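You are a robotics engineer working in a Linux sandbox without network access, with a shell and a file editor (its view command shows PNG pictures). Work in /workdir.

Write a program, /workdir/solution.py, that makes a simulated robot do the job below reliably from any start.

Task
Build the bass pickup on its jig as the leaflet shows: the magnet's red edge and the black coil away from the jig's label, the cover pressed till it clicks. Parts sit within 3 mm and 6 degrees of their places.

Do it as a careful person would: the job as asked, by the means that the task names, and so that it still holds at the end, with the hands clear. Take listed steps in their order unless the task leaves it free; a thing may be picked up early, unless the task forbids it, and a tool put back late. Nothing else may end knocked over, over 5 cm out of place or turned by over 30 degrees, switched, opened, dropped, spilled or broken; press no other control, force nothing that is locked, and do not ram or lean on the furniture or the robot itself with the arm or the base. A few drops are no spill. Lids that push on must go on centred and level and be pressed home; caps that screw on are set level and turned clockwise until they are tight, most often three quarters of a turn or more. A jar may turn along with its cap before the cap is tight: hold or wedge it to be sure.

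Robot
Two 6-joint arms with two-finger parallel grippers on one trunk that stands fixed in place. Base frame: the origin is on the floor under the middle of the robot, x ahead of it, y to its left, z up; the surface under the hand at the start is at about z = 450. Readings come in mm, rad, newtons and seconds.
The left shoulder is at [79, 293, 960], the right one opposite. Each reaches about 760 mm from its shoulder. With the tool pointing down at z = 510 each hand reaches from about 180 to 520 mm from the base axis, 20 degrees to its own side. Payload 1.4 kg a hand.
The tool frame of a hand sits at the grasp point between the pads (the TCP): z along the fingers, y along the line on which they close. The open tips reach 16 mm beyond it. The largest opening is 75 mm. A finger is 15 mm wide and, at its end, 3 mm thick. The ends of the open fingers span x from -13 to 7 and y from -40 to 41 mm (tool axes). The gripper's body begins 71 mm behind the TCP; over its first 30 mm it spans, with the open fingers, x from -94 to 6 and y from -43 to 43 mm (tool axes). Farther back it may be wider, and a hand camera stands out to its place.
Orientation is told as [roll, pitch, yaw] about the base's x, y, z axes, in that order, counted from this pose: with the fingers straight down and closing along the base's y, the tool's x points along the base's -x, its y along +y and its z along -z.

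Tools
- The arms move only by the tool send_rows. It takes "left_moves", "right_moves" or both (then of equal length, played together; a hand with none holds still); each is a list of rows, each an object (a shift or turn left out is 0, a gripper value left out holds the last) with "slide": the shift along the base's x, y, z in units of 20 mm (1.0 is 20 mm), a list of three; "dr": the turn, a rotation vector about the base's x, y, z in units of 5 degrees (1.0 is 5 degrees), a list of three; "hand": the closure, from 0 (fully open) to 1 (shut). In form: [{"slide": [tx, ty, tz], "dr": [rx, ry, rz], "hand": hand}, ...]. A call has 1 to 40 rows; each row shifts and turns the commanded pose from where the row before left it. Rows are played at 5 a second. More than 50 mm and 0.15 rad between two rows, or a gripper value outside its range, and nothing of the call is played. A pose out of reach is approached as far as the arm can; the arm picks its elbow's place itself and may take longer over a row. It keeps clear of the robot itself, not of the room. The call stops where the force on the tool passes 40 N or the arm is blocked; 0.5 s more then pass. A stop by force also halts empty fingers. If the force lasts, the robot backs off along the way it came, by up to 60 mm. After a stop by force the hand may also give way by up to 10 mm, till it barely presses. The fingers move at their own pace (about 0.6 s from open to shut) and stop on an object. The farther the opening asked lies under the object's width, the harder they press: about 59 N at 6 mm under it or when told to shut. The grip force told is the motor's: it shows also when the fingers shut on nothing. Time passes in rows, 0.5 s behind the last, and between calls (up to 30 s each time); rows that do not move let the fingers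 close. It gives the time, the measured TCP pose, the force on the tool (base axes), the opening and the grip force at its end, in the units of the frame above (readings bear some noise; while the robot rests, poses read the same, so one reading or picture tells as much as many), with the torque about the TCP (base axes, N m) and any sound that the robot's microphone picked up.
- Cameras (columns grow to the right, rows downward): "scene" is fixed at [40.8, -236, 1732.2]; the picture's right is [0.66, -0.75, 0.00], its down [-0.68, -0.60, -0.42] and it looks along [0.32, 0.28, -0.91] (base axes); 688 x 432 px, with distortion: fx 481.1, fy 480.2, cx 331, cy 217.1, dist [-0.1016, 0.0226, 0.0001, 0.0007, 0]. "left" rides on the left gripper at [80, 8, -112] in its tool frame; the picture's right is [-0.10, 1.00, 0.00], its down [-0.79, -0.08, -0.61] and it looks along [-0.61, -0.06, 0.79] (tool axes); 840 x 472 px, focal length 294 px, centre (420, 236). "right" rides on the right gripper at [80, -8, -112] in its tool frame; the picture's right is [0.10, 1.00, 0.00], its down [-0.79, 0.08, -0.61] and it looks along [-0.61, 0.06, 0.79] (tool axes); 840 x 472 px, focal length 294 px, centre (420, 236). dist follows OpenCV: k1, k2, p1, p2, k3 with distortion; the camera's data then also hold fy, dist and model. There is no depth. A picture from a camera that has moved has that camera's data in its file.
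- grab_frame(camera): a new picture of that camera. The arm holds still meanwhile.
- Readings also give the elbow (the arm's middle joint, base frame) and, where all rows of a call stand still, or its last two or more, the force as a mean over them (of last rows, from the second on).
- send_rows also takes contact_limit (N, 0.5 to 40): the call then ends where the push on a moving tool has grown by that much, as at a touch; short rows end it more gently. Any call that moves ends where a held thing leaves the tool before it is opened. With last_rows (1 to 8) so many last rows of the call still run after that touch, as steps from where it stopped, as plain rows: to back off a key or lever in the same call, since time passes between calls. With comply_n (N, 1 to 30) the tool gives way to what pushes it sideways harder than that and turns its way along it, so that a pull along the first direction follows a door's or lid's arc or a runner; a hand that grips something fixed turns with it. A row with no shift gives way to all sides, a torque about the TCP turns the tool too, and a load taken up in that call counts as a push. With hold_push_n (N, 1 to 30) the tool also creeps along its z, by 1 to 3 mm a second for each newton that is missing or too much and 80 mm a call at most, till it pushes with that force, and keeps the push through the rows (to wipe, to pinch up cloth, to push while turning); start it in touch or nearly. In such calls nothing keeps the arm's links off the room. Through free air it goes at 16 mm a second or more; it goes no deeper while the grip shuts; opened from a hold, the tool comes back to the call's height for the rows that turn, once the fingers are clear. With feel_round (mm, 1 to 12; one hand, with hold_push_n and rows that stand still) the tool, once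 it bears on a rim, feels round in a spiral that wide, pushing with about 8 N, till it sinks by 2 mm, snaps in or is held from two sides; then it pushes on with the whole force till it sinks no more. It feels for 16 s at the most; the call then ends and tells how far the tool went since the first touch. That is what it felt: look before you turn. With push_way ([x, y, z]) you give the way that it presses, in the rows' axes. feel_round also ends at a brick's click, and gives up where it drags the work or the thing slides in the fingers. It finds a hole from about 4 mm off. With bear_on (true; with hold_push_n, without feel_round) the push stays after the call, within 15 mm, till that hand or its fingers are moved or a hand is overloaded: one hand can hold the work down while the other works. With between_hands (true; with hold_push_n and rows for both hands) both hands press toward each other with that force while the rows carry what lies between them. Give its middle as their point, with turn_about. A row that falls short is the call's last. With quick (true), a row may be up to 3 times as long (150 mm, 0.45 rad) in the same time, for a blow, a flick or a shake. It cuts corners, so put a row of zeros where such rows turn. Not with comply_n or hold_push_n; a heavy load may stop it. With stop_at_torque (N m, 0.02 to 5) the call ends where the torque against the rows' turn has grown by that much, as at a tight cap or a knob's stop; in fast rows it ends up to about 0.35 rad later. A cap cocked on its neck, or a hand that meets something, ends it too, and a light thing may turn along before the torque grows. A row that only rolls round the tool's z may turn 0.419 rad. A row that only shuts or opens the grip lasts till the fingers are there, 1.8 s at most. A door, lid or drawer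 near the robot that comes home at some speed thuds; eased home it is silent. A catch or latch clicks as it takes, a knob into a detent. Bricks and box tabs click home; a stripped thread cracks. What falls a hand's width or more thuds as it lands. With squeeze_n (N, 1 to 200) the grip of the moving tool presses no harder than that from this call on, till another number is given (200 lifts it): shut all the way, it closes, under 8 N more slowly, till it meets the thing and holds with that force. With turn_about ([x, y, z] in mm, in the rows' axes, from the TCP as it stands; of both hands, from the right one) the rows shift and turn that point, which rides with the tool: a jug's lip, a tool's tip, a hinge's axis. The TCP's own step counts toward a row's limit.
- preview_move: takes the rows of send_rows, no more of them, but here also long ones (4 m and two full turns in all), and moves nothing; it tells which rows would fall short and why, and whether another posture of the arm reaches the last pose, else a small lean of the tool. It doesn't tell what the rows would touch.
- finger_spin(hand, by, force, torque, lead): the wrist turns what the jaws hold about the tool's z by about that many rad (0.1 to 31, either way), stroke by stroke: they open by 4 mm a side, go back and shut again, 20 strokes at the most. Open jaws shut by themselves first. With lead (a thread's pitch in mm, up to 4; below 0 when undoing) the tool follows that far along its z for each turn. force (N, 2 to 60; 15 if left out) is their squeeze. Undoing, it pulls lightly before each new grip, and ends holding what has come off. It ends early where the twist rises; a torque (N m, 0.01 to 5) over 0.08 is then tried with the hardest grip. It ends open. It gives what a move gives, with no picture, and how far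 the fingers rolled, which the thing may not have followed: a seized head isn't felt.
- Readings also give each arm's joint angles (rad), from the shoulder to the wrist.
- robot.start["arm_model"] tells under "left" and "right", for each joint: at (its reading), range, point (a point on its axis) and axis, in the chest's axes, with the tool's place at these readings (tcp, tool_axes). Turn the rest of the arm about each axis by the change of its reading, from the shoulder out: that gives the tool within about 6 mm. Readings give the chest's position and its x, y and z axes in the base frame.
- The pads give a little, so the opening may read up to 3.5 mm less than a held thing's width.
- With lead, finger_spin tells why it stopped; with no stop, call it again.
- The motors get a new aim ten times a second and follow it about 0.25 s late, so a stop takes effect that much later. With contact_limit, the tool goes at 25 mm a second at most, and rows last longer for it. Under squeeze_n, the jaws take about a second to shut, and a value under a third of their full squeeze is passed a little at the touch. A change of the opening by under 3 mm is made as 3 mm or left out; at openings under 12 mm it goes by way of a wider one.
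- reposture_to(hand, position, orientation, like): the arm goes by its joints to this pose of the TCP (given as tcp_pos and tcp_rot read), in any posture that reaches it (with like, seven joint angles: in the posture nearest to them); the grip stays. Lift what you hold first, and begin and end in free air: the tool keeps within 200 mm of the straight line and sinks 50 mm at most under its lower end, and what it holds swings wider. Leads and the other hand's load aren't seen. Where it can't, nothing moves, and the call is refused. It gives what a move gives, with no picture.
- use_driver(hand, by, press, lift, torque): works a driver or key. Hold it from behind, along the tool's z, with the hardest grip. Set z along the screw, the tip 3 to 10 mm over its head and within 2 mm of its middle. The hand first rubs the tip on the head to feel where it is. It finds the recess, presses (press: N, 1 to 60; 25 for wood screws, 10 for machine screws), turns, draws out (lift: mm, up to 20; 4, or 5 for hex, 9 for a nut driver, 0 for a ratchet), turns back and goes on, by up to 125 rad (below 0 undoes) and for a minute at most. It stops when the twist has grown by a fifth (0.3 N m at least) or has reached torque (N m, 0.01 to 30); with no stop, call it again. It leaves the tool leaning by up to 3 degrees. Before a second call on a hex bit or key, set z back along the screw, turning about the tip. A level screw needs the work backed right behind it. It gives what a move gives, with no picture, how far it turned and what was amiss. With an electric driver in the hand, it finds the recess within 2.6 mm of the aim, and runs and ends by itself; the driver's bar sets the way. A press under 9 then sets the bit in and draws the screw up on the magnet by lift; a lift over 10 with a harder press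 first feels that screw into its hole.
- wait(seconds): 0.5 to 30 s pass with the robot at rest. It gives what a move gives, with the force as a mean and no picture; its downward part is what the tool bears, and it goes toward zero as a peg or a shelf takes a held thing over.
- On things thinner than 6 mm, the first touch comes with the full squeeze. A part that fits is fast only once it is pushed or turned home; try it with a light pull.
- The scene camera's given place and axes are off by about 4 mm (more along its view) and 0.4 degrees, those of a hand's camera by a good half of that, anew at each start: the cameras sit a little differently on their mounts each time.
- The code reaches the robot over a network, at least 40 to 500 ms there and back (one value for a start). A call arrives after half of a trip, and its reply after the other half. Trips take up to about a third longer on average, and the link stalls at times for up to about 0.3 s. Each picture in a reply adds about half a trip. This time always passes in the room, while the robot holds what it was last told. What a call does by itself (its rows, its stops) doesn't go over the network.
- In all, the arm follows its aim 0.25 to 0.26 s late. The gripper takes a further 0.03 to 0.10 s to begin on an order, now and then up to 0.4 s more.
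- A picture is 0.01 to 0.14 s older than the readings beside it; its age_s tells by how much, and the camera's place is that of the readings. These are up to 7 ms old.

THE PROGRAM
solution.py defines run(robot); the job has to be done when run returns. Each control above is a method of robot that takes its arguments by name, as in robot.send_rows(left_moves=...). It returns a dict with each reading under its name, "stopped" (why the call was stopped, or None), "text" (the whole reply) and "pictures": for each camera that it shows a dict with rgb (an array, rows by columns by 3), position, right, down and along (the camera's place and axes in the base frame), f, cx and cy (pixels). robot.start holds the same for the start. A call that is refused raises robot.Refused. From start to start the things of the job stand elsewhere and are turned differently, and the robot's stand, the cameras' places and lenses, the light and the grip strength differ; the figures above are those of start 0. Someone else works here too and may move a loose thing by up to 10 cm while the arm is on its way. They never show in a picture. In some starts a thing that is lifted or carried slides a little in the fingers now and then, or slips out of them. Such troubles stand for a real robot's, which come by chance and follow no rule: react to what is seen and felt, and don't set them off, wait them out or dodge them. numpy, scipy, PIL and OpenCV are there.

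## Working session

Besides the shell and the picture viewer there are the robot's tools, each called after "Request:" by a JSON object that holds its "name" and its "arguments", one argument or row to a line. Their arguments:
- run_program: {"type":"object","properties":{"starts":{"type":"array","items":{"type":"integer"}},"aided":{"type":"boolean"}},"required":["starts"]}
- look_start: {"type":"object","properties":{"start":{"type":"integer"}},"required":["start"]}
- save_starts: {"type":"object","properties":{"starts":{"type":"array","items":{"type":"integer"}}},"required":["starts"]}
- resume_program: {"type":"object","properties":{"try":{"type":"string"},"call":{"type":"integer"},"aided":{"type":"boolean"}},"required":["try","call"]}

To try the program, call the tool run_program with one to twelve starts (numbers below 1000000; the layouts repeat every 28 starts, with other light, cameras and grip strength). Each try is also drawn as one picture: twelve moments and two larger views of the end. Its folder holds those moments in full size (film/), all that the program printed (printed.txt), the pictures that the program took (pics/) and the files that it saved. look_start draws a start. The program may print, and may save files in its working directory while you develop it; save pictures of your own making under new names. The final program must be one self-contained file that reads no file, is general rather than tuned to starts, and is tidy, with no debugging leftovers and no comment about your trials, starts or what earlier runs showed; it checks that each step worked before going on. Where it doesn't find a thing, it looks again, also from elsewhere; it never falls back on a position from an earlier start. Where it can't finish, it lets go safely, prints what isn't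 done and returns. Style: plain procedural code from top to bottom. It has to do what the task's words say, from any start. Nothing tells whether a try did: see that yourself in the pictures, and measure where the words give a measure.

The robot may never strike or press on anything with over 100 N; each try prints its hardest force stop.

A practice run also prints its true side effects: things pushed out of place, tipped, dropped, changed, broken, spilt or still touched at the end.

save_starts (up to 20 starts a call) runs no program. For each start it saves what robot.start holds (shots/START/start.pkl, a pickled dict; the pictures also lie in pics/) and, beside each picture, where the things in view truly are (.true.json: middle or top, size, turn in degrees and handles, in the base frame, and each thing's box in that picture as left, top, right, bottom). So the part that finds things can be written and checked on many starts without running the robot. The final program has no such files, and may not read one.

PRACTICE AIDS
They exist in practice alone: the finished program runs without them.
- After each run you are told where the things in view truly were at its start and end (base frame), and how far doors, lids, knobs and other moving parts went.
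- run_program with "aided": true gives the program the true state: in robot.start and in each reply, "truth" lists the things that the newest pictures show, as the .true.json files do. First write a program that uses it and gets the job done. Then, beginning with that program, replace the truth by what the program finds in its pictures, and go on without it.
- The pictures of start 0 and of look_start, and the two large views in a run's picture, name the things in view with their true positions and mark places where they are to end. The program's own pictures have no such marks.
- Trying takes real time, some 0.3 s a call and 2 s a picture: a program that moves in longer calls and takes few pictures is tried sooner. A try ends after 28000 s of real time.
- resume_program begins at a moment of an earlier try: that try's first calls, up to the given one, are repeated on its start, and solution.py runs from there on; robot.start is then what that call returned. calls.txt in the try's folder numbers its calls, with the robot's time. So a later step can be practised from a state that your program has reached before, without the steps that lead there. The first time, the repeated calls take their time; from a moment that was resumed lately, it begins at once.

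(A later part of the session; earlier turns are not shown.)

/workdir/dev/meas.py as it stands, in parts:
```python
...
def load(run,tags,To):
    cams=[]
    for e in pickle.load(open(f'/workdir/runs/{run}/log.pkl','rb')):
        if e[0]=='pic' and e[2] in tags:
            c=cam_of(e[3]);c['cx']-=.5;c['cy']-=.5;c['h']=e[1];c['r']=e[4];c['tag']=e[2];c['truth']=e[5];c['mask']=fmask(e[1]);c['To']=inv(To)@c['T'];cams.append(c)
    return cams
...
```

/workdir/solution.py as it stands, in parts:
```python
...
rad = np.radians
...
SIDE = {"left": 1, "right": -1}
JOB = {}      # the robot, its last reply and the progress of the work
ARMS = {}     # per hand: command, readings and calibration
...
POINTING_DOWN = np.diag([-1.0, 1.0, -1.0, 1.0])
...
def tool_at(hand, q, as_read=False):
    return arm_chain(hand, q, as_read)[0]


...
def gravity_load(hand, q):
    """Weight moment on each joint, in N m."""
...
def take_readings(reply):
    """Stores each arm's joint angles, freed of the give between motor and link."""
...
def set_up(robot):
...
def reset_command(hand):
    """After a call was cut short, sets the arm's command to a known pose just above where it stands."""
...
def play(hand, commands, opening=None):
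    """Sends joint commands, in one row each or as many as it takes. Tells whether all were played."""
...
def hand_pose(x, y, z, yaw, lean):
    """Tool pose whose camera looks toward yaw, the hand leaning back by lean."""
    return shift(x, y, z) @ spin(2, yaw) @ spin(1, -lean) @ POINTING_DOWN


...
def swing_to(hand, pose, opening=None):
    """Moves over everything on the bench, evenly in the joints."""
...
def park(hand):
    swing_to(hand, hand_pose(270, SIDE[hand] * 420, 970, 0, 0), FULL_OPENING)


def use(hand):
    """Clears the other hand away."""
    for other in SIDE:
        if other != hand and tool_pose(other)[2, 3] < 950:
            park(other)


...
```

```bash
cd /workdir && cat > tmp/n3.py <<'E'
import pickle,numpy as np
np.set_printoptions(precision=2,suppress=True,linewidth=220)
for j in (1,3,4,5):
 print('joint',j,'sizes 1.1 -1.1 1.3 -1.3 1.5 -1.5 1.7 -1.7 1.9 -1.9 2.2 -2.2')
 for s in (0,1,2,3,6,9):
  D=pickle.load(open(f'runs/015_start{s}/out.pkl','rb'))
  for h in ('left','right'):
    P=[d for d in D if d['hand']==h and d['tag']=='pulse' and d['j']==j]
    dq=np.degrees([d['q']-d['q0'] for d in P])
    print(s,h[0],dq[:,j],'' if j!=3 else dq[:,2].round(1))
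D=pickle.load(open(f'runs/015_start0/out.pkl','rb'))
P=[d for d in D if d['hand']=='right' and d['tag']=='pulse' and d['j']==5]
print(np.degrees([d['q'] for d in P]).std(0),np.degrees([np.delete(d['ja'],2) for d in P]).std(0))
E
python tmp/n3.py
```

```text
joint 1 sizes 1.1 -1.1 1.3 -1.3 1.5 -1.5 1.7 -1.7 1.9 -1.9 2.2 -2.2
0 l [-0.24  0.07 -0.11  0.03  0.2   0.1  -0.04  0.17  0.15 -0.16  0.42 -0.25] 
0 r [ 0.08 -0.22 -0.03  0.07 -0.04 -0.01  0.01 -0.33  0.11 -0.76  0.31 -0.1 ] 
1 l [ 0.2  -0.26  0.1  -0.06 -0.06  0.04  0.13 -0.07  0.14 -0.22  0.13  0.1 ] 
1 r [-0.13  0.01 -0.03 -0.16  0.01 -0.56 -0.01 -0.03  0.54  0.07  1.2   0.18] 
2 l [-0.09 -0.15  0.1  -0.04  0.03 -0.01  0.07 -0.03  0.4   0.11  0.92 -0.02] 
2 r [ 0.02 -0.11 -0.05 -0.    0.1   0.07 -0.03 -0.    0.25 -0.26 -0.03 -0.66] 
3 l [-0.08  0.05  0.01 -0.04 -0.   -0.08  0.02 -0.06  0.3   0.01 -0.   -0.46] 
3 r [-0.17  0.09  0.02  0.13  0.02 -0.06 -0.03 -0.06 -0.08 -0.37  0.14 -0.82] 
6 l [ 0.21 -0.06  0.1   0.04 -0.1   0.14 -0.07  0.01 -0.09 -0.16  0.64 -0.12] 
6 r [ 0.01 -0.03 -0.06  0.04  0.01 -0.22 -0.01  0.01  0.14  0.    0.6  -0.11] 
9 l [-0.02  0.    0.08  0.02 -0.14  0.14 -0.1  -0.01 -0.    0.11  0.76 -0.59] 
9 r [-0.07  0.    0.    0.05 -0.23  0.06 -0.01 -0.17 -0.06 -0.04  0.11 -0.31] 
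joint 3 sizes 1.1 -1.1 1.3 -1.3 1.5 -1.5 1.7 -1.7 1.9 -1.9 2.2 -2.2
0 l [ 0.14 -0.35 -0.02 -0.09 -0.09 -0.18 -0.06 -0.35  0.19 -0.37  0.15 -0.98] [-0.3  0.   0.  -0.1  0.2  0.   0.1 -0.1  0.1 -0.   0.1  0.1]
0 r [-0.16  0.05  0.09 -0.1   0.27 -0.    0.44 -0.07  0.69 -0.62  0.43 -0.72] [ 0.3 -0.1  0.   0.1 -0.  -0.1 -0.3 -0.   0.2 -0.2  0.   0.2]
1 l [ 0.28 -0.04  0.22  0.04  0.53 -0.01  0.12  0.06  0.3   0.04  0.85 -0.19] [-0.2  0.1 -0.   0.  -0.1 -0.1  0.1 -0.1  0.4 -0.  -0.5  0.2]
1 r [ 0.05 -0.15  0.08 -0.21  0.24  0.06  0.01 -0.32  0.29 -0.41  0.07 -0.9 ] [ 0.5  0.7  0.   0.3  0.2 -0.4  0.4  0.   0.  -0.1 -0.4  0.4]
2 l [-0.05  0.02 -0.    0.15  0.16 -0.05  0.49 -0.02  0.57  0.02  0.51 -0.03] [ 0.1 -0.   0.  -0.3 -0.1  0.4 -0.4  0.2 -0.6 -0.1  0.4 -0.2]
2 r [-0.04  0.04  0.04 -0.01  0.35  0.06 -0.16  0.09  0.6   0.13  0.57 -0.16] [ 0.1 -0.1  0.  -0.  -0.1 -0.1  0.3 -0.1  0.1 -0.3 -0.   0.1]
3 l [-0.04 -0.3   0.01 -0.2   0.14 -0.38  0.03 -0.37  0.64 -0.14  0.67 -0.89] [ 0.2 -0.  -0.  -0.  -0.2  0.1  0.   0.1 -0.4 -0.5  0.2  0.5]
3 r [ 0.02 -0.14  0.11 -0.13  0.7  -0.11  0.07 -0.26  0.56 -0.76  0.83 -0.52] [-0.  -0.1  0.   0.  -0.7  0.1  0.   0.   0.2 -0.1 -0.1  0. ]
6 l [-0.03  0.07 -0.14 -0.05  0.2  -0.2  -0.04  0.14  0.15 -0.21 -0.13 -0.47] [ 0.3 -0.1  0.3 -0.2 -0.1  0.1  0.2 -0.4  0.3 -0.4  0.2  0.2]
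6 r [ 0.13  0.16  0.11  0.03  0.03  0.12 -0.03  0.1   0.69 -0.15  0.01 -0.14] [ 0.  -0.3  0.  -0.   0.2 -0.3  0.4  0.8 -0.1 -0.   0.   0.1]
9 l [ 0.04 -0.26  0.05 -0.36 -0.06 -0.45 -0.01 -0.31 -0.01 -0.5   0.09 -0.61] [-0.1 -0.2 -0.1  0.1  0.1  0.1  0.   0.   0.  -0.3  0.3 -0.3]
9 r [ 0.1   0.13  0.19  0.07  0.18 -0.08  0.25 -0.06  1.41 -0.    1.47 -0.03] [ 0.  -0.2 -0.1 -0.1  0.2 -0.2 -0.2  0.  -0.4 -0.4 -0.   0.2]
joint 4 sizes 1.1 -1.1 1.3 -1.3 1.5 -1.5 1.7 -1.7 1.9 -1.9 2.2 -2.2
0 l [ 0.12 -0.04  0.1   0.    0.08 -0.05  0.13  0.12  0.37 -0.12  0.53 -0.12] 
0 r [ 0.04 -0.    0.   -0.09  0.08 -0.12  0.09 -0.    0.05 -0.13  0.13 -0.09] 
1 l [ 0.08 -0.    0.04 -0.    0.2  -0.    0.25 -0.    0.32 -0.08  0.44 -0.04] 
1 r [ 0.04  0.05 -0.11 -0.01  0.17 -0.09  0.33 -0.08  0.32 -0.16  0.57 -0.41] 
2 l [ 0.09 -0.    0.   -0.08  0.08 -0.    0.12 -0.03  0.21 -0.08  0.2  -0.08] 
2 r [ 0.08  0.    0.    0.   -0.   -0.    0.16  0.    0.08 -0.01  0.33 -0.13] 
3 l [ 0.16 -0.07 -0.01  0.06  0.08 -0.    0.12 -0.    0.21  0.02  0.28 -0.  ] 
3 r [ 0.13  0.01  0.04 -0.09  0.05  0.03  0.04 -0.09  0.16 -0.04  0.24  0.05] 
6 l [ 0.05 -0.01  0.08 -0.08  0.08 -0.08  0.36 -0.12  0.24 -0.21  0.53 -0.32] 
6 r [-0.01  0.    0.04 -0.04  0.01  0.01 -0.   -0.04  0.16 -0.04  0.33 -0.09] 
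9 l [-0.    0.    0.04 -0.01  0.08  0.    0.08 -0.    0.17 -0.    0.44 -0.08] 
9 r [-0.    0.   -0.    0.   -0.   -0.    0.   -0.08  0.16  0.    0.04 -0.04] 
joint 5 sizes 1.1 -1.1 1.3 -1.3 1.5 -1.5 1.7 -1.7 1.9 -1.9 2.2 -2.2
0 l [-0.01 -0.02  0.03  0.01  0.32 -0.05  0.19 -0.14  0.32 -0.2   0.55 -0.39] 
0 r [ 0.02  0.    0.2   0.05 -0.02  0.03  0.21 -0.06  0.35  0.12  0.3  -0.05] 
1 l [ 0.03  0.07  0.03 -0.04  0.15 -0.14  0.16 -0.11  0.3  -0.37  0.36 -0.2 ] 
1 r [-0.01  0.07 -0.01 -0.07  0.04  0.02  0.02 -0.08  0.1  -0.32  0.34 -0.24] 
2 l [ 0.02 -0.1   0.01 -0.06  0.05 -0.01  0.01 -0.21  0.15 -0.23  0.23 -0.48] 
2 r [ 0.09 -0.01 -0.03  0.    0.1  -0.01  0.12 -0.18  0.17 -0.07  0.31 -0.21] 
3 l [ 0.21  0.07  0.22  0.02  0.42  0.    0.47 -0.06  0.55  0.01  0.51 -0.11] 
3 r [-0.02 -0.04  0.08 -0.04  0.03 -0.01  0.12 -0.03  0.09 -0.06  0.24 -0.02] 
6 l [ 0.18  0.01  0.29 -0.02  0.22 -0.05  0.22  0.    0.4   0.06  0.36 -0.13] 
6 r [ 0.    0.03 -0.01 -0.05  0.01  0.01 -0.01  0.    0.01 -0.02  0.17 -0.04] 
9 l [ 0.05  0.    0.02 -0.02 -0.02  0.01  0.11  0.05  0.04  0.06  0.34 -0.09] 
9 r [ 0.02 -0.02 -0.    0.01  0.19 -0.02  0.21 -0.02  0.35 -0.32  0.58 -0.3 ] 
[0.05 0.07 0.12 0.08 0.04 0.39] [0.05 0.03 0.02 0.03 0.05 0.39]
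```

```bash
cd /workdir && cat > tmp/n5.py <<'E'
import pickle,numpy as np
np.set_printoptions(precision=1,suppress=True,linewidth=220)
R=[];DD=[]
for s in (0,1,2,3,6,9):
    D=pickle.load(open(f'runs/015_start{s}/out.pkl','rb'))
    for h in('left','right'):
        E=[d for d in D if d['hand']==h and d['tag']=='edge']
        DD+=[np.degrees(d['q']-np.delete(d['ja'],2)) for d in E]
        r=[]
        for j in range(6):
            y=np.degrees([d['cmd'][j]-np.delete(d['ja'],2)[j] for d in E]);sg=np.array([d['sg'][j] for d in E]);ld=np.array([d['load'][j] for d in E])
            y=y-sg*([.33,.65,.95,1.2,1.05,.8][j]+(j==1)*.11*ld)
            r.append(y-np.median(y/ld)*ld if j in(1,2) else y-np.median(y))
        R.append(np.array(r).T)
R=np.array(R)
np.set_printoptions(precision=2)
print('q-ja',np.mean(DD,0),np.std(DD,0))
print('per move mean / std over arms');
for k in range(16): print(k//4,'AB'[k%4//2]+'+-'[k%2],R[:,k].mean(0),R[:,k].std(0))
np.set_printoptions(precision=1)
print(R[:,:,2])
E
python tmp/n5.py
```

```text
q-ja [-19.21  -0.01   0.02  -0.01   0.     5.83] [30.47  0.08  0.14  0.1   0.05 39.66]
per move mean / std over arms
0 A+ [-18.79  -0.17   0.05  -0.07  -0.03  49.37] [18.99  0.22  0.34  0.28  0.13 49.33]
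0 A- [-24.18   0.2   -0.04  -0.03  -0.1   42.94] [24.1   0.24  0.56  0.41  0.19 42.93]
0 B+ [-18.86  -0.18   0.61  -0.15   0.08  49.41] [18.59  0.37  0.8   0.53  0.19 49.35]
0 B- [-24.13   0.64  -0.6    0.14  -0.01  43.02] [24.37  0.6   0.94  0.61  0.12 43.  ]
1 A+ [-7.36 -0.14  0.06  0.02  0.03 13.04] [ 7.64  0.21  0.13  0.19  0.13 12.93]
1 A- [-12.81  -0.06  -0.05  -0.14  -0.04   6.47] [12.7   0.11  0.17  0.21  0.15  6.43]
1 B+ [-7.5  -0.16  0.13  0.03  0.05 12.87] [ 7.53  0.2   0.16  0.25  0.15 12.93]
1 B- [-12.81  -0.01   0.02  -0.07   0.06   6.47] [12.65  0.23  0.28  0.17  0.08  6.6 ]
2 A+ [12.95 -0.15 -0.1  -0.08  0.02 -6.4 ] [12.8   0.25  0.49  0.32  0.19  6.5 ]
2 A- [  7.56   0.48  -0.52   0.23  -0.11 -12.93] [ 7.63  0.31  0.68  0.52  0.13 12.89]
2 B+ [12.91 -0.26  0.57 -0.15  0.12 -6.5 ] [13.11  0.4   0.98  0.56  0.15  6.51]
2 B- [  7.67   0.28  -0.12  -0.1    0.01 -12.73] [ 7.28  0.69  1.26  0.85  0.18 12.97]
3 A+ [ 23.19  -0.08  -0.08   0.05  -0.01 -24.98] [23.01  0.24  0.23  0.23  0.16 25.01]
3 A- [ 17.75   0.2   -0.26   0.12  -0.12 -31.54] [17.88  0.2   0.31  0.2   0.17 31.47]
3 B+ [ 23.1   -0.12   0.26  -0.14   0.07 -25.02] [23.22  0.24  0.24  0.24  0.17 25.04]
3 B- [ 17.84   0.33  -0.32   0.09  -0.05 -31.53] [17.9   0.22  0.33  0.29  0.12 31.38]
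[[ 0.1  0.8  2.2 -0.7 -0.1  0.1  0.3  0.2 -0.4 -0.  -1.  -2.2  0.  -0.3  0.3 -0.5]
 [-0.1  0.3  1.5  1.5 -0.1 -0.2  0.   0.2 -0.   0.5  0.2  1.8 -0.4 -0.7 -0.2 -0.5]
 [-0.6 -0.8 -0.3 -0.   0.3  0.2  0.4  0.3  0.1 -0.4 -0.3 -1.3  0.2  0.2  0.5 -0.2]
 [ 0.1  0.1  0.5  0.5 -0.   0.   0.1 -0.1  0.6 -1.4 -0.6 -1.1 -0.5 -0.3  0.5 -0.7]
 [ 0.5 -0.   0.1 -1.1  0.4  0.1  0.2  0.5 -0.5 -1.4  0.  -0.9 -0.5 -0.5  0.1 -0.2]
 [ 0.3 -0.   0.6 -0.6  0.  -0.2  0.4 -0.3 -0.6  0.6  2.2  2.2 -0.  -0.3  0.1 -0.2]
 [ 0.1  0.   0.1 -0.6 -0.  -0.  -0.  -0.3 -0.3 -0.1  0.4  0.7  0.1 -0.1  0.6  0.4]
 [-0.4 -0.7  0.  -1.7  0.1 -0.3  0.   0.1  0.3 -1.   1.3 -1.2  0.1 -0.   0.3 -0.4]
 [-0.3  0.1  1.8 -1.2  0.1 -0.1  0.  -0.1 -0.7 -1.2  0.5  0.8  0.  -0.   0.4 -0.5]
 [ 0.6 -0.9 -0.5 -1.1  0.  -0.1  0.   0.3 -0.  -0.6  2.3  0.3  0.1 -0.2  0.  -0.7]
 [-0.1  1.   0.8 -2.1 -0.   0.3  0.3 -0.4 -0.5 -1.   0.9 -0.3  0.   0.   0.5 -0.5]
 [ 0.3 -0.3  0.5  0.1  0.1 -0.2 -0.2 -0.1  1.  -0.1  1.  -0.1 -0.1 -0.9  0.1  0.2]]
```

```bash
cd /workdir && cat > tmp/exp17.py <<'E'

import pickle
def raw(hand): return np.delete(JOB["reply"][hand+"_joint angles"],2)
def run(robot):
    set_up(robot)
    D=[]
    for hand in SIDE: park(hand)
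    hand,s='left',1
    def rec(tag): D.append((tag,np.degrees(ARMS[hand]["command"]-raw(hand))))
    swing_to(hand,hand_pose(570,220,880,0,rad(15)))
    base=ARMS[hand]["command"].copy();pat=np.array([1,1,-1,-1,-1,1])*rad([3,3.5,3.5,4,4,4])
    for n in (3,3,3,6,6,12,12):
        for sg in (1,-1):
            c=base+sg*pat
            play(hand,list(np.linspace(ARMS[hand]["command"],c,n+1)[1:])+[c]*2);rec(f'move {n} {sg}')
            play(hand,[c+1e-4*(k%2) for k in range(1,7)]);rec('tiny')
            play(hand,[c+np.eye(6)[5]*rad(1.5)*(k%2) for k in range(1,9)]);rec('j6')
            pose=tool_at(hand,c,True)
            take_readings(robot.reposture_to(hand=hand,position=pose[:3,3].tolist(),orientation=Rotation.from_matrix((pose @ POINTING_DOWN)[:3, :3]).as_euler("xyz").tolist()));rec('repo')
    pickle.dump(D,open('out.pkl','wb'))
E
cat src/[a-g]*.py tmp/exp17.py > solution.py; python -m py_compile solution.py
```

```text
(no output)
```

Request:
{"name": "run_program", "arguments": {
  "starts": [0]
}}

```text
start 0: the program ran to its end; ended at 125 s after 59 calls; force stops 0; side effects: none; picture: runs/017_start0/film.png
truly, at the start (base frame, mm): base plate middle [266.0, 125.0, 755.0], turned 70.0 degrees; bar magnet middle [562.0, -219.0, 744.0], turned 142.0 degrees; black coil middle [372.0, -180.0, 746.0], turned 70.0 degrees; cream coil middle [327.0, -34.0, 746.0], turned -12.0 degrees; pole piece middle [282.0, -116.0, 752.0], turned -86.0 degrees; pole piece middle [457.0, -139.0, 752.0], turned 16.0 degrees; pole piece middle [350.0, 69.0, 752.0], turned -130.0 degrees; pole piece middle [545.0, 206.0, 752.0], turned -77.0 degrees; pole piece middle [538.0, -133.0, 752.0], turned -82.0 degrees; pole piece middle [568.0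, 157.0, 752.0], turned 148.0 degrees; pole piece middle [369.0, 14.0, 752.0], turned 178.0 degrees; pole piece middle [476.0, 3.0, 752.0], turned -59.0 degrees; mounting ring middle [557.0, -12.0, 745.0], turned 68.0 degrees; pickup cover middle [265.0, -212.0, 751.0], turned -48.0 degrees; pointer knob middle [362.0, 327.0, 749.0], turned -70.0 degrees; pointer knob middle [428.0, 327.0, 749.0], turned -125.0 degrees
truly, at the end (base frame, mm): base plate middle [266.0, 125.0, 755.0], turned 70.0 degrees; bar magnet middle [562.0, -219.0, 744.0], turned 142.0 degrees; black coil middle [372.0, -180.0, 746.0], turned 70.0 degrees; cream coil middle [327.0, -34.0, 746.0], turned -12.0 degrees; pole piece middle [282.0, -116.0, 752.0], turned -86.0 degrees; pole piece middle [457.0, -139.0, 752.0], turned 16.0 degrees; pole piece middle [350.0, 69.0, 752.0], turned -130.0 degrees; pole piece middle [545.0, 206.0, 752.0], turned -77.0 degrees; pole piece middle [538.0, -133.0, 752.0], turned -82.0 degrees; pole piece middle [568.0, 157.0, 752.0], turned 148.0 degrees; pole piece middle [369.0, 14.0, 752.0], turned 178.0 degrees; pole piece middle [476.0, 3.0, 752.0], turned -59.0 degrees; mounting ring middle [557.0, -12.0, 745.0], turned 68.0 degrees; pickup cover middle [265.0, -212.0, 751.0], turned -48.0 degrees; pointer knob middle [494.0, 326.0, 749.0], turned -50.0 degrees; pointer knob middle [428.0, 327.0, 749.0], turned -125.0 degrees
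```

```bash
cd /workdir && python -c "
import pickle,numpy as np
np.set_printoptions(precision=2,suppress=True,linewidth=220)
D=pickle.load(open('runs/017_start0/out.pkl','rb'))
for k in range(0,len(D),4): print(D[k][0],*[d[1][1:4] for d in D[k:k+4]])
"
```

```text
move 3 1 [ 1.38  0.19 -2.05] [ 1.26  0.36 -1.65] [ 0.69 -0.1  -0.67] [ 0.69 -0.1  -0.67]
move 3 -1 [-1.33 -0.15  1.83] [-1.15 -0.55  1.31] [-0.81  0.25  0.34] [-1.04  0.77  0.11]
move 3 1 [ 0.06  0.59 -1.25] [-0.11  1.1  -1.47] [ 0.06  0.59 -0.96] [-0.34  1.56 -1.36]
move 3 -1 [-3.05  2.89  0.34] [-2.41  1.46  0.05] [-2.13  0.66 -0.06] [-2.13  0.66 -0.06]
move 3 1 [-0.23 -0.1  -1.76] [-0.23 -0.5  -0.67] [-0.51  0.3  -0.96] [-0.63  0.3  -0.84]
move 3 -1 [-1.96  0.89  1.31] [-1.73 -0.32  1.14] [-1.44 -0.95  1.03] [-1.33 -0.72  0.85]
move 6 1 [ 1.55 -0.9  -1.47] [ 1.49 -0.84 -0.96] [ 0.86 -0.44 -0.56] [ 0.86 -0.33 -0.56]
move 6 -1 [-3.85  3.18 -0.46] [-2.53  1.17 -0.98] [-1.96 -0.03 -0.69] [-1.84 -0.32 -0.46]
move 6 1 [ 1.66 -0.5  -1.47] [ 1.49 -0.33 -1.36] [ 1.55 -1.02  0.13] [ 1.38 -0.73  0.02]
move 6 -1 [-2.41  1.06  0.91] [-2.41  1.06  0.45] [-1.61 -0.55  0.11] [-1.61 -0.55  0.11]
move 12 1 [ 1.26 -0.44 -1.65] [ 1.26 -0.44 -1.65] [ 0.17 -0.21 -0.84] [ 0.29 -0.33 -0.67]
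move 12 -1 [-2.24  0.66  1.31] [-2.01  0.08  1.25] [-1.96  0.2   0.45] [-1.84 -0.03  0.51]
move 12 1 [ 1.49 -0.5  -1.07] [ 1.66 -1.02 -0.67] [ 0.69 -1.24 -0.16] [ 0.69 -1.13 -0.16]
move 12 -1 [-1.73 -0.15  1.14] [-1.73 -0.15  0.74] [-1.84  0.25  0.34] [-1.84  0.25  0.34]
```

```bash
cd /workdir && cat > tmp/exp18.py <<'E'

import pickle
def raw(hand): return np.delete(JOB["reply"][hand+"_joint angles"],2)
def run(robot):
    set_up(robot)
    D=[]
    for hand in SIDE: park(hand)
    hand,s='left',1
    for ip,P in enumerate([hand_pose(570,220,880,0,rad(15)),hand_pose(330,220,880,0,0)]):
      swing_to(hand,P)
      for mode,kw in (('still',{}),('plain',{}),('limit',dict(contact_limit=40)),('comply',dict(comply_n=30)),('quick',dict(quick=True)),('plain',{})):
        for k in range(12):
            r=robot.send_rows(left_moves=[{'slide':[0,0,0.002*(-1)**k*(mode!='still')]}],**kw);txt=r['text']
            r=robot.send_rows(left_moves=[{'slide':[0,0,0]}]*8);take_readings(r)
            D.append((ip,mode,ARMS[hand]["command"],raw(hand),np.r_[r['left_wrist_force'],r['left_wrist_torque']],txt,ARMS[hand]['root']))
    pickle.dump(D,open('out.pkl','wb'))
E
cat src/[a-g]*.py tmp/exp18.py > solution.py; python -m py_compile solution.py
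```

```text
(no output)
```

Request:
{"name": "run_program", "arguments": {
  "starts": [0]
}}

```text
start 0: the program ran to its end; ended at 526 s after 292 calls; force stops 0; side effects: none; picture: runs/018_start0/film.png
truly, at the start (base frame, mm): base plate middle [266.0, 125.0, 755.0], turned 70.0 degrees; bar magnet middle [562.0, -219.0, 744.0], turned 142.0 degrees; black coil middle [372.0, -180.0, 746.0], turned 70.0 degrees; cream coil middle [327.0, -34.0, 746.0], turned -12.0 degrees; pole piece middle [282.0, -116.0, 752.0], turned -86.0 degrees; pole piece middle [457.0, -139.0, 752.0], turned 16.0 degrees; pole piece middle [350.0, 69.0, 752.0], turned -130.0 degrees; pole piece middle [545.0, 206.0, 752.0], turned -77.0 degrees; pole piece middle [538.0, -133.0, 752.0], turned -82.0 degrees; pole piece middle [568.0, 157.0, 752.0], turned 148.0 degrees; pole piece middle [369.0, 14.0, 752.0], turned 178.0 degrees; pole piece middle [476.0, 3.0, 752.0], turned -59.0 degrees; mounting ring middle [557.0, -12.0, 745.0], turned 68.0 degrees; pickup cover middle [265.0, -212.0, 751.0], turned -48.0 degrees; pointer knob middle [362.0, 327.0, 749.0], turned -70.0 degrees; pointer knob middle [428.0, 327.0, 749.0], turned -125.0 degrees
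truly, at the end (base frame, mm): base plate middle [266.0, 125.0, 755.0], turned 70.0 degrees; bar magnet middle [562.0, -219.0, 744.0], turned 142.0 degrees; black coil middle [372.0, -180.0, 746.0], turned 70.0 degrees; cream coil middle [327.0, -34.0, 746.0], turned -12.0 degrees; pole piece middle [282.0, -116.0, 752.0], turned -86.0 degrees; pole piece middle [457.0, -139.0, 752.0], turned 16.0 degrees; pole piece middle [350.0, 69.0, 752.0], turned -130.0 degrees; pole piece middle [545.0, 206.0, 752.0], turned -77.0 degrees; pole piece middle [538.0, -133.0, 752.0], turned -82.0 degrees; pole piece middle [568.0, 157.0, 752.0], turned 148.0 degrees; pole piece middle [369.0, 14.0, 752.0], turned 178.0 degrees; pole piece middle [476.0, 3.0, 752.0], turned -59.0 degrees; mounting ring middle [557.0, -12.0, 745.0], turned 68.0 degrees; pickup cover middle [265.0, -212.0, 751.0], turned -48.0 degrees; pointer knob middle [362.0, 327.0, 749.0], turned -70.0 degrees; pointer knob middle [428.0, 327.0, 749.0], turned -125.0 degrees
```

```bash
cd /workdir && python -c "
import pickle,numpy as np
np.set_printoptions(precision=2,suppress=True,linewidth=220)
D=pickle.load(open('runs/018_start0/out.pkl','rb'))
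for k in range(0,len(D),12):
    E=D[k:k+12];print(E[0][:2],'q3',np.degrees(E[0][3][2]).round(),'wrench sd',np.std([e[4] for e in E],0),'q sd',np.degrees(np.std([e[3] for e in E],0)));print('    fx',np.array([e[4][0] for e in E]),'J3',np.degrees([e[2][2]-e[3][2] for e in E]).round(1))
print(D[40][5])
"
```

```text
(0, 'still') q3 38.0 wrench sd [1.87 0.62 0.42 0.02 0.02 0.02] q sd [0.05 0.19 0.11 0.04 0.   0.  ]
    fx [8.  8.3 7.  7.1 6.5 4.4 4.  4.5 3.5 3.3 3.4 3.3] J3 [0.6 0.6 0.5 0.5 0.5 0.3 0.3 0.3 0.3 0.3 0.3 0.3]
(0, 'plain') q3 38.0 wrench sd [0.49 0.65 0.47 0.02 0.02 0.02] q sd [0.   0.13 0.   0.   0.04 0.  ]
    fx [3.5 3.5 2.3 3.2 3.4 2.7 3.2 3.3 3.7 2.2 3.2 2.4] J3 [0.2 0.2 0.2 0.2 0.2 0.2 0.2 0.2 0.2 0.2 0.2 0.2]
(0, 'limit') q3 38.0 wrench sd [0.54 0.43 0.43 0.02 0.02 0.02] q sd [0.   0.09 0.   0.03 0.   0.  ]
    fx [3.6 2.5 2.6 1.9 2.3 1.8 2.2 2.1 2.1 1.9 1.8 1.3] J3 [0.2 0.2 0.2 0.2 0.2 0.2 0.2 0.2 0.2 0.2 0.2 0.2]
(0, 'comply') q3 38.0 wrench sd [0.45 0.39 0.48 0.02 0.02 0.03] q sd [0.03 0.06 0.   0.   0.   0.  ]
    fx [2.1 1.8 1.6 1.6 1.8 1.4 1.4 1.9 0.7 1.5 0.6 1. ] J3 [0.2 0.2 0.2 0.2 0.2 0.2 0.2 0.2 0.2 0.2 0.2 0.2]
(0, 'quick') q3 38.0 wrench sd [0.36 0.6  0.38 0.02 0.02 0.01] q sd [0.   0.06 0.   0.   0.06 0.  ]
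    fx [0.5 1.  0.9 0.9 1.4 1.1 0.9 0.  0.3 0.7 0.5 0.9] J3 [0.2 0.2 0.2 0.2 0.2 0.2 0.2 0.2 0.2 0.2 0.2 0.2]
(0, 'plain') q3 38.0 wrench sd [0.42 0.45 0.44 0.02 0.02 0.01] q sd [0.   0.06 0.   0.   0.   0.  ]
    fx [ 0.4  1.1  0.5  0.9  0.8  0.2  0.2  0.5 -0.3  0.3 -0.4  0.5] J3 [0.2 0.2 0.2 0.2 0.2 0.2 0.2 0.2 0.2 0.2 0.2 0.2]
(1, 'still') q3 111.0 wrench sd [0.46 0.42 0.36 0.02 0.02 0.02] q sd [0.   0.   0.08 0.   0.   0.  ]
    fx [-0.9 -0.2 -0.6 -0.3 -0.3 -1.1 -0.6 -1.  -1.3  0.5 -0.4 -0.6] J3 [-0.6 -0.6 -0.5 -0.5 -0.5 -0.5 -0.5 -0.3 -0.3 -0.3 -0.3 -0.3]
(1, 'plain') q3 110.0 wrench sd [0.63 0.54 0.5  0.01 0.02 0.02] q sd [0.   0.   0.   0.03 0.   0.04]
    fx [-0.4  0.1  0.4  0.1  0.4  0.7 -0.1  0.9 -0.4  0.8 -0.7 -1.3] J3 [-0.3 -0.3 -0.3 -0.3 -0.3 -0.3 -0.3 -0.3 -0.3 -0.3 -0.3 -0.3]
(1, 'limit') q3 110.0 wrench sd [0.56 0.51 0.3  0.01 0.02 0.02] q sd [0.06 0.   0.   0.   0.05 0.  ]
    fx [ 0.4  0.7  0.5 -0.5 -0.1 -0.7 -0.7  0.6 -0.2  0.7  0.2 -0.8] J3 [-0.3 -0.3 -0.3 -0.3 -0.3 -0.3 -0.3 -0.3 -0.3 -0.3 -0.3 -0.3]
(1, 'comply') q3 110.0 wrench sd [0.47 0.48 0.44 0.02 0.02 0.02] q sd [0.06 0.   0.   0.   0.   0.  ]
    fx [-0.3  0.5 -1.   0.4  0.   0.6  0.4  0.5  0.2  0.7  0.1 -0.3] J3 [-0.3 -0.3 -0.3 -0.3 -0.3 -0.3 -0.3 -0.3 -0.3 -0.3 -0.3 -0.3]
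(1, 'quick') q3 110.0 wrench sd [0.37 0.48 0.48 0.02 0.02 0.02] q sd [0.   0.   0.   0.   0.   0.03]
    fx [-1.2 -0.2 -0.2 -0.2  0.2  0.   0.1  0.  -0.8 -0.2 -0.2 -0.2] J3 [-0.3 -0.3 -0.3 -0.3 -0.3 -0.3 -0.3 -0.3 -0.3 -0.3 -0.3 -0.3]
(1, 'plain') q3 110.0 wrench sd [0.56 0.53 0.5  0.02 0.02 0.01] q sd [0. 0. 0. 0. 0. 0.]
    fx [ 0.4 -0.3  0.4  0.1 -0.9 -0.2  0.1  0.7  1.2 -0.7  0.3  0.3] J3 [-0.3 -0.3 -0.3 -0.3 -0.3 -0.3 -0.3 -0.3 -0.3 -0.3 -0.3 -0.3]
time_s: 152.9
left_tcp_pos: [572.3, 222.4, 881.1]
left_tcp_rot: [0.0, -0.269, 0.0]
left_wrist_force: [1.3, -0.5, 0.0]
left_wrist_torque: [0.01, -0.04, 0.05]
left_opening: 75.0
left_grasp_force: 0.1
left_joint angles: [0.152, 1.033, 0.0, 0.663, 1.182, 1.611, 0.145]
left_elbow: [304.0, 263.0, 1094.9]
right_tcp_pos: [271.3, -419.6, 973.2]
right_tcp_rot: [-0.01, 0.002, 0.002]
right_wrist_force: [-0.1, 0.1, 0.4]
right_wrist_torque: [0.01, 0.0, 0.04]
right_opening: 75.0
right_grasp_force: 0.1
right_joint angles: [-0.431, 0.033, 0.0, 1.819, 1.286, 1.581, -0.433]
right_elbow: [86.1, -312.1, 1223.8]
left joints allow a turn about the tool's z of: [2.269, -1.92]
chest position: [0.1, 0.1, 960.1]
chest axes: [[1.0, 0.0, 0.0], [0.0, 1.0, 0.0], [0.0, 0.0, 1.0]]
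```

```bash
cd /workdir && cat > tmp/exp19.py <<'E'

import pickle
def raw(hand): return np.delete(JOB["reply"][hand+"_joint angles"],2)
def run(robot):
    set_up(robot)
    D=[]
    for hand in SIDE: park(hand)
    hand,s='left',1
    swing_to(hand,hand_pose(550,220,880,0,rad(15)))
    take_readings(robot.wait(seconds=30))
    for mode,kw in (('plain',{}),('comply',dict(comply_n=30)),('limit',dict(contact_limit=40))):
      for name,row in (('z.2',[0,0,.01,0,0,0]),('y.2',[0,.01,0,0,0,0]),('z1',[0,0,.05,0,0,0]),('rz.02',[0,0,0,0,0,.004]),('rz.2',[0,0,0,0,0,.04]),('z4',[0,0,.2,0,0,0])):
        for k in range(10):
            r=robot.send_rows(left_moves=[{'slide':[sg*a for a in row[:3]],'dr':[sg*a for a in row[3:]]} for sg in (1,-1)]+[{'slide':[0,0,0]}]*4,**kw);take_readings(r)
            D.append((name,mode,ARMS[hand]["command"],raw(hand),np.r_[r['left_wrist_force'],r['left_wrist_torque']]))
    pickle.dump(D,open('out.pkl','wb'))
E
cat src/[a-g]*.py tmp/exp19.py > solution.py; python -m py_compile solution.py
```

```text
(no output)
```

Request:
{"name": "run_program", "arguments": {
  "starts": [0]
}}

```text
start 0: the program ran to its end; ended at 414 s after 184 calls; force stops 0; side effects: none; picture: runs/019_start0/film.png
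truly, at the start (base frame, mm): base plate middle [266.0, 125.0, 755.0], turned 70.0 degrees; bar magnet middle [562.0, -219.0, 744.0], turned 142.0 degrees; black coil middle [372.0, -180.0, 746.0], turned 70.0 degrees; cream coil middle [327.0, -34.0, 746.0], turned -12.0 degrees; pole piece middle [282.0, -116.0, 752.0], turned -86.0 degrees; pole piece middle [457.0, -139.0, 752.0], turned 16.0 degrees; pole piece middle [350.0, 69.0, 752.0], turned -130.0 degrees; pole piece middle [545.0, 206.0, 752.0], turned -77.0 degrees; pole piece middle [538.0, -133.0, 752.0], turned -82.0 degrees; pole piece middle [568.0, 157.0, 752.0], turned 148.0 degrees; pole piece middle [369.0, 14.0, 752.0], turned 178.0 degrees; pole piece middle [476.0, 3.0, 752.0], turned -59.0 degrees; mounting ring middle [557.0, -12.0, 745.0], turned 68.0 degrees; pickup cover middle [265.0, -212.0, 751.0], turned -48.0 degrees; pointer knob middle [362.0, 327.0, 749.0], turned -70.0 degrees; pointer knob middle [428.0, 327.0, 749.0], turned -125.0 degrees
truly, at the end (base frame, mm): base plate middle [266.0, 125.0, 755.0], turned 70.0 degrees; bar magnet middle [562.0, -219.0, 744.0], turned 142.0 degrees; black coil middle [372.0, -180.0, 746.0], turned 70.0 degrees; cream coil middle [327.0, -34.0, 746.0], turned -12.0 degrees; pole piece middle [282.0, -116.0, 752.0], turned -86.0 degrees; pole piece middle [457.0, -139.0, 752.0], turned 16.0 degrees; pole piece middle [350.0, 69.0, 752.0], turned -130.0 degrees; pole piece middle [545.0, 206.0, 752.0], turned -77.0 degrees; pole piece middle [538.0, -133.0, 752.0], turned -82.0 degrees; pole piece middle [568.0, 157.0, 752.0], turned 148.0 degrees; pole piece middle [369.0, 14.0, 752.0], turned 178.0 degrees; pole piece middle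 [476.0, 3.0, 752.0], turned -59.0 degrees; mounting ring middle [557.0, -12.0, 745.0], turned 68.0 degrees; pickup cover middle [265.0, -212.0, 751.0], turned -48.0 degrees; pointer knob middle [494.0, 326.0, 749.0], turned -50.0 degrees; pointer knob middle [428.0, 327.0, 749.0], turned -125.0 degrees
```

```bash
cd /workdir && python -c "
import pickle,numpy as np
np.set_printoptions(precision=1,suppress=True,linewidth=220)
D=pickle.load(open('runs/019_start0/out.pkl','rb'))
print(np.degrees(D[0][3]))
for k in range(0,len(D),10):
    E=D[k:k+10];print(*E[0][:2],'fx',np.array([e[4][0] for e in E]),'J3',np.degrees([e[2][2]-e[3][2] for e in E]).round(1))
"
```

```text
[ 9.3 51.2 53.5 61.4 92.4  9.2]
z.2 plain fx [2.3 3.  1.3 6.6 4.5 1.8 4.3 3.8 3.5 3.3] J3 [-0.4 -0.4 -0.5 -0.3 -0.4 -0.5 -0.4 -0.4 -0.5 -0.5]
y.2 plain fx [0.4 0.2 0.1 2.9 3.1 2.  2.5 1.  4.4 1.7] J3 [-0.6 -0.6 -0.5 -0.5 -0.5 -0.5 -0.5 -0.5 -0.5 -0.5]
z1 plain fx [ 4.3  2.7  3.2 -0.9  3.6  3.1  4.1  3.8  2.6  4.8] J3 [-0.5 -0.5 -0.5 -0.6 -0.5 -0.5 -0.5 -0.5 -0.6 -0.6]
rz.02 plain fx [2.  1.8 3.1 5.8 5.  5.1 1.9 2.  4.2 5.4] J3 [-0.6 -0.6 -0.6 -0.6 -0.6 -0.6 -0.7 -0.7 -0.7 -0.7]
rz.2 plain fx [-1.7 -1.8 -3.6 -2.  -5.8 -3.6 -4.1 -3.   0.3 -0.8] J3 [-0.9 -0.9 -0.9 -0.8 -0.9 -0.8 -0.7 -0.7 -0.6 -0.6]
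z4 plain fx [-0.7 -1.3  4.8  3.8  0.8 -3.6  0.3 -1.6 -1.9 -4.6] J3 [-0.6 -0.5 -0.4 -0.4 -0.5 -0.6 -0.5 -0.5 -0.5 -0.6]
z.2 comply fx [-3.8 -3.4 -1.   1.   0.  -1.3 -0.6 -2.2 -1.5 -1.4] J3 [-0.5 -0.5 -0.3 -0.3 -0.3 -0.4 -0.4 -0.4 -0.3 -0.3]
y.2 comply fx [-0.8 -1.4 -1.2 -1.2 -0.5 -0.4 -1.5  0.6 -0.3 -0.8] J3 [-0.3 -0.3 -0.3 -0.3 -0.3 -0.3 -0.3 -0.3 -0.3 -0.3]
z1 comply fx [-3.4 -3.5 -2.8 -2.4 -1.9  1.6  1.3 -0.3  1.7  1.3] J3 [-0.3 -0.3 -0.3 -0.3 -0.2 -0.1 -0.1 -0.2 -0.1 -0.1]
rz.02 comply fx [1.6 1.  2.3 2.  2.8 0.6 0.5 1.2 0.7 1.8] J3 [-0.1 -0.2 -0.2 -0.2 -0.2 -0.2 -0.2 -0.2 -0.2 -0.2]
rz.2 comply fx [ 1.1  1.1  1.   0.7  0.8  0.3  0.3  0.7 -0.3  1.2] J3 [-0.2 -0.2 -0.3 -0.3 -0.3 -0.3 -0.3 -0.3 -0.3 -0.3]
z4 comply fx [-3.2 -2.6 -3.  -1.3 -3.6  1.6  0.7  0.2  2.1  2.1] J3 [-0.4 -0.4 -0.4 -0.3 -0.3 -0.2 -0.2 -0.2 -0.2 -0.2]
z.2 limit fx [-2.5 -2.1  0.5  0.  -3.   0.2 -1.6 -3.5 -1.3  4.3] J3 [-0.3 -0.2 -0.1 -0.2 -0.2 -0.1 -0.2 -0.2 -0.1  0. ]
y.2 limit fx [ 3.9  1.4 -0.1  1.   0.1 -0.6  0.3  0.6  1.9 -3.5] J3 [ 0.  -0.1 -0.2 -0.2 -0.2 -0.2 -0.2 -0.2 -0.2 -0.3]
z1 limit fx [ 0.1 -5.2 -1.8 -1.5 -4.  -0.7 -2.   0.   1.5  0.1] J3 [-0.1 -0.3 -0.2 -0.1 -0.2 -0.1 -0.1 -0.1  0.  -0.1]
rz.02 limit fx [-3.7 -1.3 -4.5 -5.2  0.5 -1.6 -0.6 -2.8 -0.5 -0.6] J3 [-0.2 -0.1 -0.2 -0.2  0.   0.   0.   0.   0.1  0.1]
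rz.2 limit fx [-0.4  0.4 -0.3  2.2 -1.5 -3.2 -2.1 -0.2  2.2  2.4] J3 [0.1 0.1 0.1 0.1 0.  0.  0.  0.1 0.2 0.1]
z4 limit fx [ 0.1 -1.6 -0.3  2.4  2.7  3.5 -1.3 -1.7  1.7  4.1] J3 [0.1 0.  0.3 0.4 0.4 0.3 0.2 0.2 0.3 0.3]
```

```bash
cd /workdir && cat > tmp/exp20.py <<'E'

import pickle
def raw(hand): return np.delete(JOB["reply"][hand+"_joint angles"],2)*[-SIDE[hand],1,1,1,1,-SIDE[hand]]
def run(robot):
    set_up(robot)
    D=[]
    def rec(tag,hand,**k): D.append(dict(tag=tag,hand=hand,cmd=ARMS[hand]["command"].copy(),q=raw(hand),load=gravity_load(hand,raw(hand)),**k))
    for hand in SIDE: reset_command(hand);park(hand)
    for hand,s in SIDE.items():
        use(hand)
        for ip,(x,y,z,yaw,lean) in enumerate([(430,10,880,-88,5),(290,180,880,-40,0),(540,220,880,0,15),(360,260,890,30,-20),(430,200,880,0,40),(400,100,880,80,20)]):
            swing_to(hand,hand_pose(x,s*y,z,rad(s*yaw),rad(lean)))
            base=ARMS[hand]["command"].copy()
            for pat,n in ((np.array([1,-1,1,-1,1,1]),6),(np.array([-1,1,1,-1,-1,-1]),6),(np.array([1,1,-1,-1,1,1]),6)):
                for sg in (1,-1):
                    c=base+sg*pat*rad([3,3.5,3.5,4,4,4]);c0=ARMS[hand]["command"]
                    play(hand,list(np.linspace(c0,c,n+1)[1:])+[c]*2)
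                    rec('edge',hand,ip=ip,sg=np.sign(np.round(c-c0,2)),n=n)
    pickle.dump(D,open('out.pkl','wb'))
E
cat src/[a-g]*.py tmp/exp20.py > solution.py; python -m py_compile solution.py
```

```text
(no output)
```

Request:
{"name": "run_program", "arguments": {
  "starts": [0,1,2,9]
}}

```text
start 0: the program ran to its end; ended at 249 s after 89 calls; force stops 0; side effects: none; picture: runs/020_start0/film.png
truly, at the start (base frame, mm): base plate middle [266.0, 125.0, 755.0], turned 70.0 degrees; bar magnet middle [562.0, -219.0, 744.0], turned 142.0 degrees; black coil middle [372.0, -180.0, 746.0], turned 70.0 degrees; cream coil middle [327.0, -34.0, 746.0], turned -12.0 degrees; pole piece middle [282.0, -116.0, 752.0], turned -86.0 degrees; pole piece middle [457.0, -139.0, 752.0], turned 16.0 degrees; pole piece middle [350.0, 69.0, 752.0], turned -130.0 degrees; pole piece middle [545.0, 206.0, 752.0], turned -77.0 degrees; pole piece middle [538.0, -133.0, 752.0], turned -82.0 degrees; pole piece middle [568.0, 157.0, 752.0], turned 148.0 degrees; pole piece middle [369.0, 14.0, 752.0], turned 178.0 degrees; pole piece middle [476.0, 3.0, 752.0], turned -59.0 degrees; mounting ring middle [557.0, -12.0, 745.0], turned 68.0 degrees; pickup cover middle [265.0, -212.0, 751.0], turned -48.0 degrees; pointer knob middle [362.0, 327.0, 749.0], turned -70.0 degrees; pointer knob middle [428.0, 327.0, 749.0], turned -125.0 degrees
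truly, at the end (base frame, mm): base plate middle [266.0, 125.0, 755.0], turned 70.0 degrees; bar magnet middle [562.0, -219.0, 744.0], turned 142.0 degrees; black coil middle [372.0, -180.0, 746.0], turned 70.0 degrees; cream coil middle [327.0, -34.0, 746.0], turned -12.0 degrees; pole piece middle [282.0, -116.0, 752.0], turned -86.0 degrees; pole piece middle [457.0, -139.0, 752.0], turned 16.0 degrees; pole piece middle [350.0, 69.0, 752.0], turned -130.0 degrees; pole piece middle [545.0, 206.0, 752.0], turned -77.0 degrees; pole piece middle [538.0, -133.0, 752.0], turned -82.0 degrees; pole piece middle [568.0, 157.0, 752.0], turned 148.0 degrees; pole piece middle [369.0, 14.0, 752.0], turned 178.0 degrees; pole piece middle [476.0, 3.0, 752.0], turned -59.0 degrees; mounting ring middle [557.0, -12.0, 745.0], turned 68.0 degrees; pickup cover middle [265.0, -212.0, 751.0], turned -48.0 degrees; pilot lens middle [273.0, 400.0, 750.0], turned -90.0 degrees; fuse cap middle [333.0, 400.0, 753.0], turned -90.0 degrees

start 1: the program ran to its end; ended at 252 s after 89 calls; force stops 0; side effects: none; picture: runs/020_start1/film.png
truly, at the start (base frame, mm): base plate middle [364.0, 235.0, 749.0], turned 171.0 degrees; bar magnet middle [524.0, -215.0, 744.0], turned -86.0 degrees; black coil middle [357.0, -118.0, 746.0], turned -69.0 degrees; cream coil middle [589.0, -257.0, 746.0], turned -133.0 degrees; pole piece middle [585.0, -75.0, 752.0], turned 163.0 degrees; pole piece middle [332.0, 133.0, 752.0], turned -44.0 degrees; pole piece middle [328.0, 36.0, 752.0], turned 87.0 degrees; pole piece middle [424.0, -154.0, 752.0], turned 101.0 degrees; pole piece middle [330.0, -1.0, 752.0], turned 24.0 degrees; pole piece middle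 [239.0, -178.0, 752.0], turned -137.0 degrees; pole piece middle [540.0, -64.0, 752.0], turned 72.0 degrees; pole piece middle [545.0, 117.0, 745.0], turned 90.0 degrees; mounting ring middle [556.0, 17.0, 745.0], turned -2.0 degrees; pickup cover middle [283.0, -98.0, 751.0], turned -86.0 degrees; pointer knob middle [362.0, 327.0, 749.0], turned -70.0 degrees; pointer knob middle [428.0, 327.0, 749.0], turned -125.0 degrees
truly, at the end (base frame, mm): base plate middle [364.0, 235.0, 749.0], turned 171.0 degrees; bar magnet middle [524.0, -215.0, 744.0], turned -86.0 degrees; black coil middle [357.0, -118.0, 746.0], turned -69.0 degrees; cream coil middle [589.0, -257.0, 746.0], turned -133.0 degrees; pole piece middle [585.0, -75.0, 752.0], turned 163.0 degrees; pole piece middle [332.0, 133.0, 752.0], turned -44.0 degrees; pole piece middle [328.0, 36.0, 752.0], turned 87.0 degrees; pole piece middle [424.0, -154.0, 752.0], turned 101.0 degrees; pole piece middle [330.0, -1.0, 752.0], turned 24.0 degrees; pole piece middle [239.0, -178.0, 752.0], turned -137.0 degrees; pole piece middle [540.0, -64.0, 752.0], turned 72.0 degrees; pole piece middle [545.0, 117.0, 745.0], turned 90.0 degrees; mounting ring middle [556.0, 17.0, 745.0], turned -2.0 degrees; pickup cover middle [283.0, -98.0, 751.0], turned -86.0 degrees; pilot lens middle [273.0, 400.0, 750.0], turned -90.0 degrees; fuse cap middle [333.0, 400.0, 753.0], turned -90.0 degrees

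start 2: the program ran to its end; ended at 231 s after 89 calls; force stops 0; side effects: none; picture: runs/020_start2/film.png
truly, at the start (base frame, mm): base plate middle [325.0, 243.0, 749.0], turned 46.0 degrees; bar magnet middle [414.0, -133.0, 744.0], turned -96.0 degrees; black coil middle [574.0, -46.0, 746.0], turned 130.0 degrees; cream coil middle [505.0, -129.0, 746.0], turned 14.0 degrees; pole piece middle [385.0, 67.0, 752.0], turned -13.0 degrees; pole piece middle [528.0, 62.0, 752.0], turned 52.0 degrees; pole piece middle [591.0, 330.0, 752.0], turned -177.0 degrees; pole piece middle [326.0, 74.0, 752.0], turned 162.0 degrees; pole piece middle [524.0, 155.0, 752.0], turned -77.0 degrees; pole piece middle [562.0, 343.0, 752.0], turned -117.0 degrees; pole piece middle [404.0, 3.0, 752.0], turned -32.0 degrees; pole piece middle [499.0, -35.0, 752.0], turned 104.0 degrees; mounting ring middle [616.0, 116.0, 745.0], turned 77.0 degrees; pickup cover middle [327.0, -43.0, 751.0], turned 121.0 degrees; pointer knob middle [412.0, 426.0, 749.0], turned -70.0 degrees; pointer knob middle [478.0, 427.0, 749.0], turned -125.0 degrees
truly, at the end (base frame, mm): base plate middle [325.0, 243.0, 749.0], turned 46.0 degrees; bar magnet middle [414.0, -133.0, 744.0], turned -96.0 degrees; black coil middle [574.0, -46.0, 746.0], turned 130.0 degrees; cream coil middle [505.0, -129.0, 746.0], turned 14.0 degrees; pole piece middle [385.0, 67.0, 752.0], turned -13.0 degrees; pole piece middle [591.0, 330.0, 752.0], turned -177.0 degrees; pole piece middle [326.0, 74.0, 752.0], turned 162.0 degrees; pole piece middle [524.0, 155.0, 752.0], turned -77.0 degrees; pole piece middle [562.0, 343.0, 752.0], turned -117.0 degrees; pole piece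 middle [404.0, 3.0, 752.0], turned -32.0 degrees; pole piece middle [499.0, -35.0, 752.0], turned 104.0 degrees; mounting ring middle [616.0, 116.0, 745.0], turned 77.0 degrees; pickup cover middle [327.0, -43.0, 751.0], turned 121.0 degrees; pilot lens middle [323.0, 500.0, 750.0], turned -90.0 degrees; fuse cap middle [383.0, 500.0, 753.0], turned -90.0 degrees; pointer knob middle [412.0, 426.0, 749.0], turned -70.0 degrees

start 9: the program ran to its end; ended at 222 s after 89 calls; force stops 0; side effects: none; picture: runs/020_start9/film.png
truly, at the start (base frame, mm): base plate middle [352.0, 79.0, 757.0], turned -45.0 degrees; bar magnet middle [371.0, -53.0, 744.0], turned -108.0 degrees; black coil middle [563.0, -220.0, 746.0], turned -123.0 degrees; cream coil middle [464.0, -272.0, 746.0], turned 28.0 degrees; pole piece middle [548.0, -104.0, 752.0], turned 141.0 degrees; pole piece middle [293.0, -67.0, 752.0], turned 143.0 degrees; pole piece middle [381.0, 194.0, 752.0], turned -63.0 degrees; pole piece middle [453.0, 258.0, 752.0], turned -4.0 degrees; pole piece middle [390.0, -185.0, 752.0], turned -163.0 degrees; pole piece middle [482.0, -137.0, 752.0], turned 177.0 degrees; pole piece middle [632.0, -78.0, 752.0], turned -111.0 degrees; pole piece middle [442.0, -156.0, 752.0], turned 43.0 degrees; mounting ring middle [597.0, 23.0, 745.0], turned 122.0 degrees; pickup cover middle [309.0, -225.0, 751.0], turned 100.0 degrees; pointer knob middle [412.0, 326.0, 749.0], turned -70.0 degrees; pointer knob middle [478.0, 327.0, 749.0], turned -125.0 degrees
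truly, at the end (base frame, mm): base plate middle [352.0, 79.0, 757.0], turned -45.0 degrees; bar magnet middle [371.0, -53.0, 744.0], turned -108.0 degrees; black coil middle [563.0, -220.0, 746.0], turned -123.0 degrees; cream coil middle [464.0, -272.0, 746.0], turned 28.0 degrees; pole piece middle [548.0, -104.0, 752.0], turned 141.0 degrees; pole piece middle [293.0, -67.0, 752.0], turned 143.0 degrees; pole piece middle [381.0, 194.0, 752.0], turned -63.0 degrees; pole piece middle [453.0, 258.0, 752.0], turned -4.0 degrees; pole piece middle [390.0, -185.0, 752.0], turned -163.0 degrees; pole piece middle [482.0, -137.0, 752.0], turned 177.0 degrees; pole piece middle [632.0, -78.0, 752.0], turned -111.0 degrees; pole piece middle [442.0, -156.0, 752.0], turned 43.0 degrees; mounting ring middle [597.0, 23.0, 745.0], turned 122.0 degrees; pickup cover middle [309.0, -225.0, 751.0], turned 100.0 degrees; pilot lens middle [323.0, 400.0, 750.0], turned -90.0 degrees; fuse cap middle [383.0, 400.0, 753.0], turned -90.0 degrees
```

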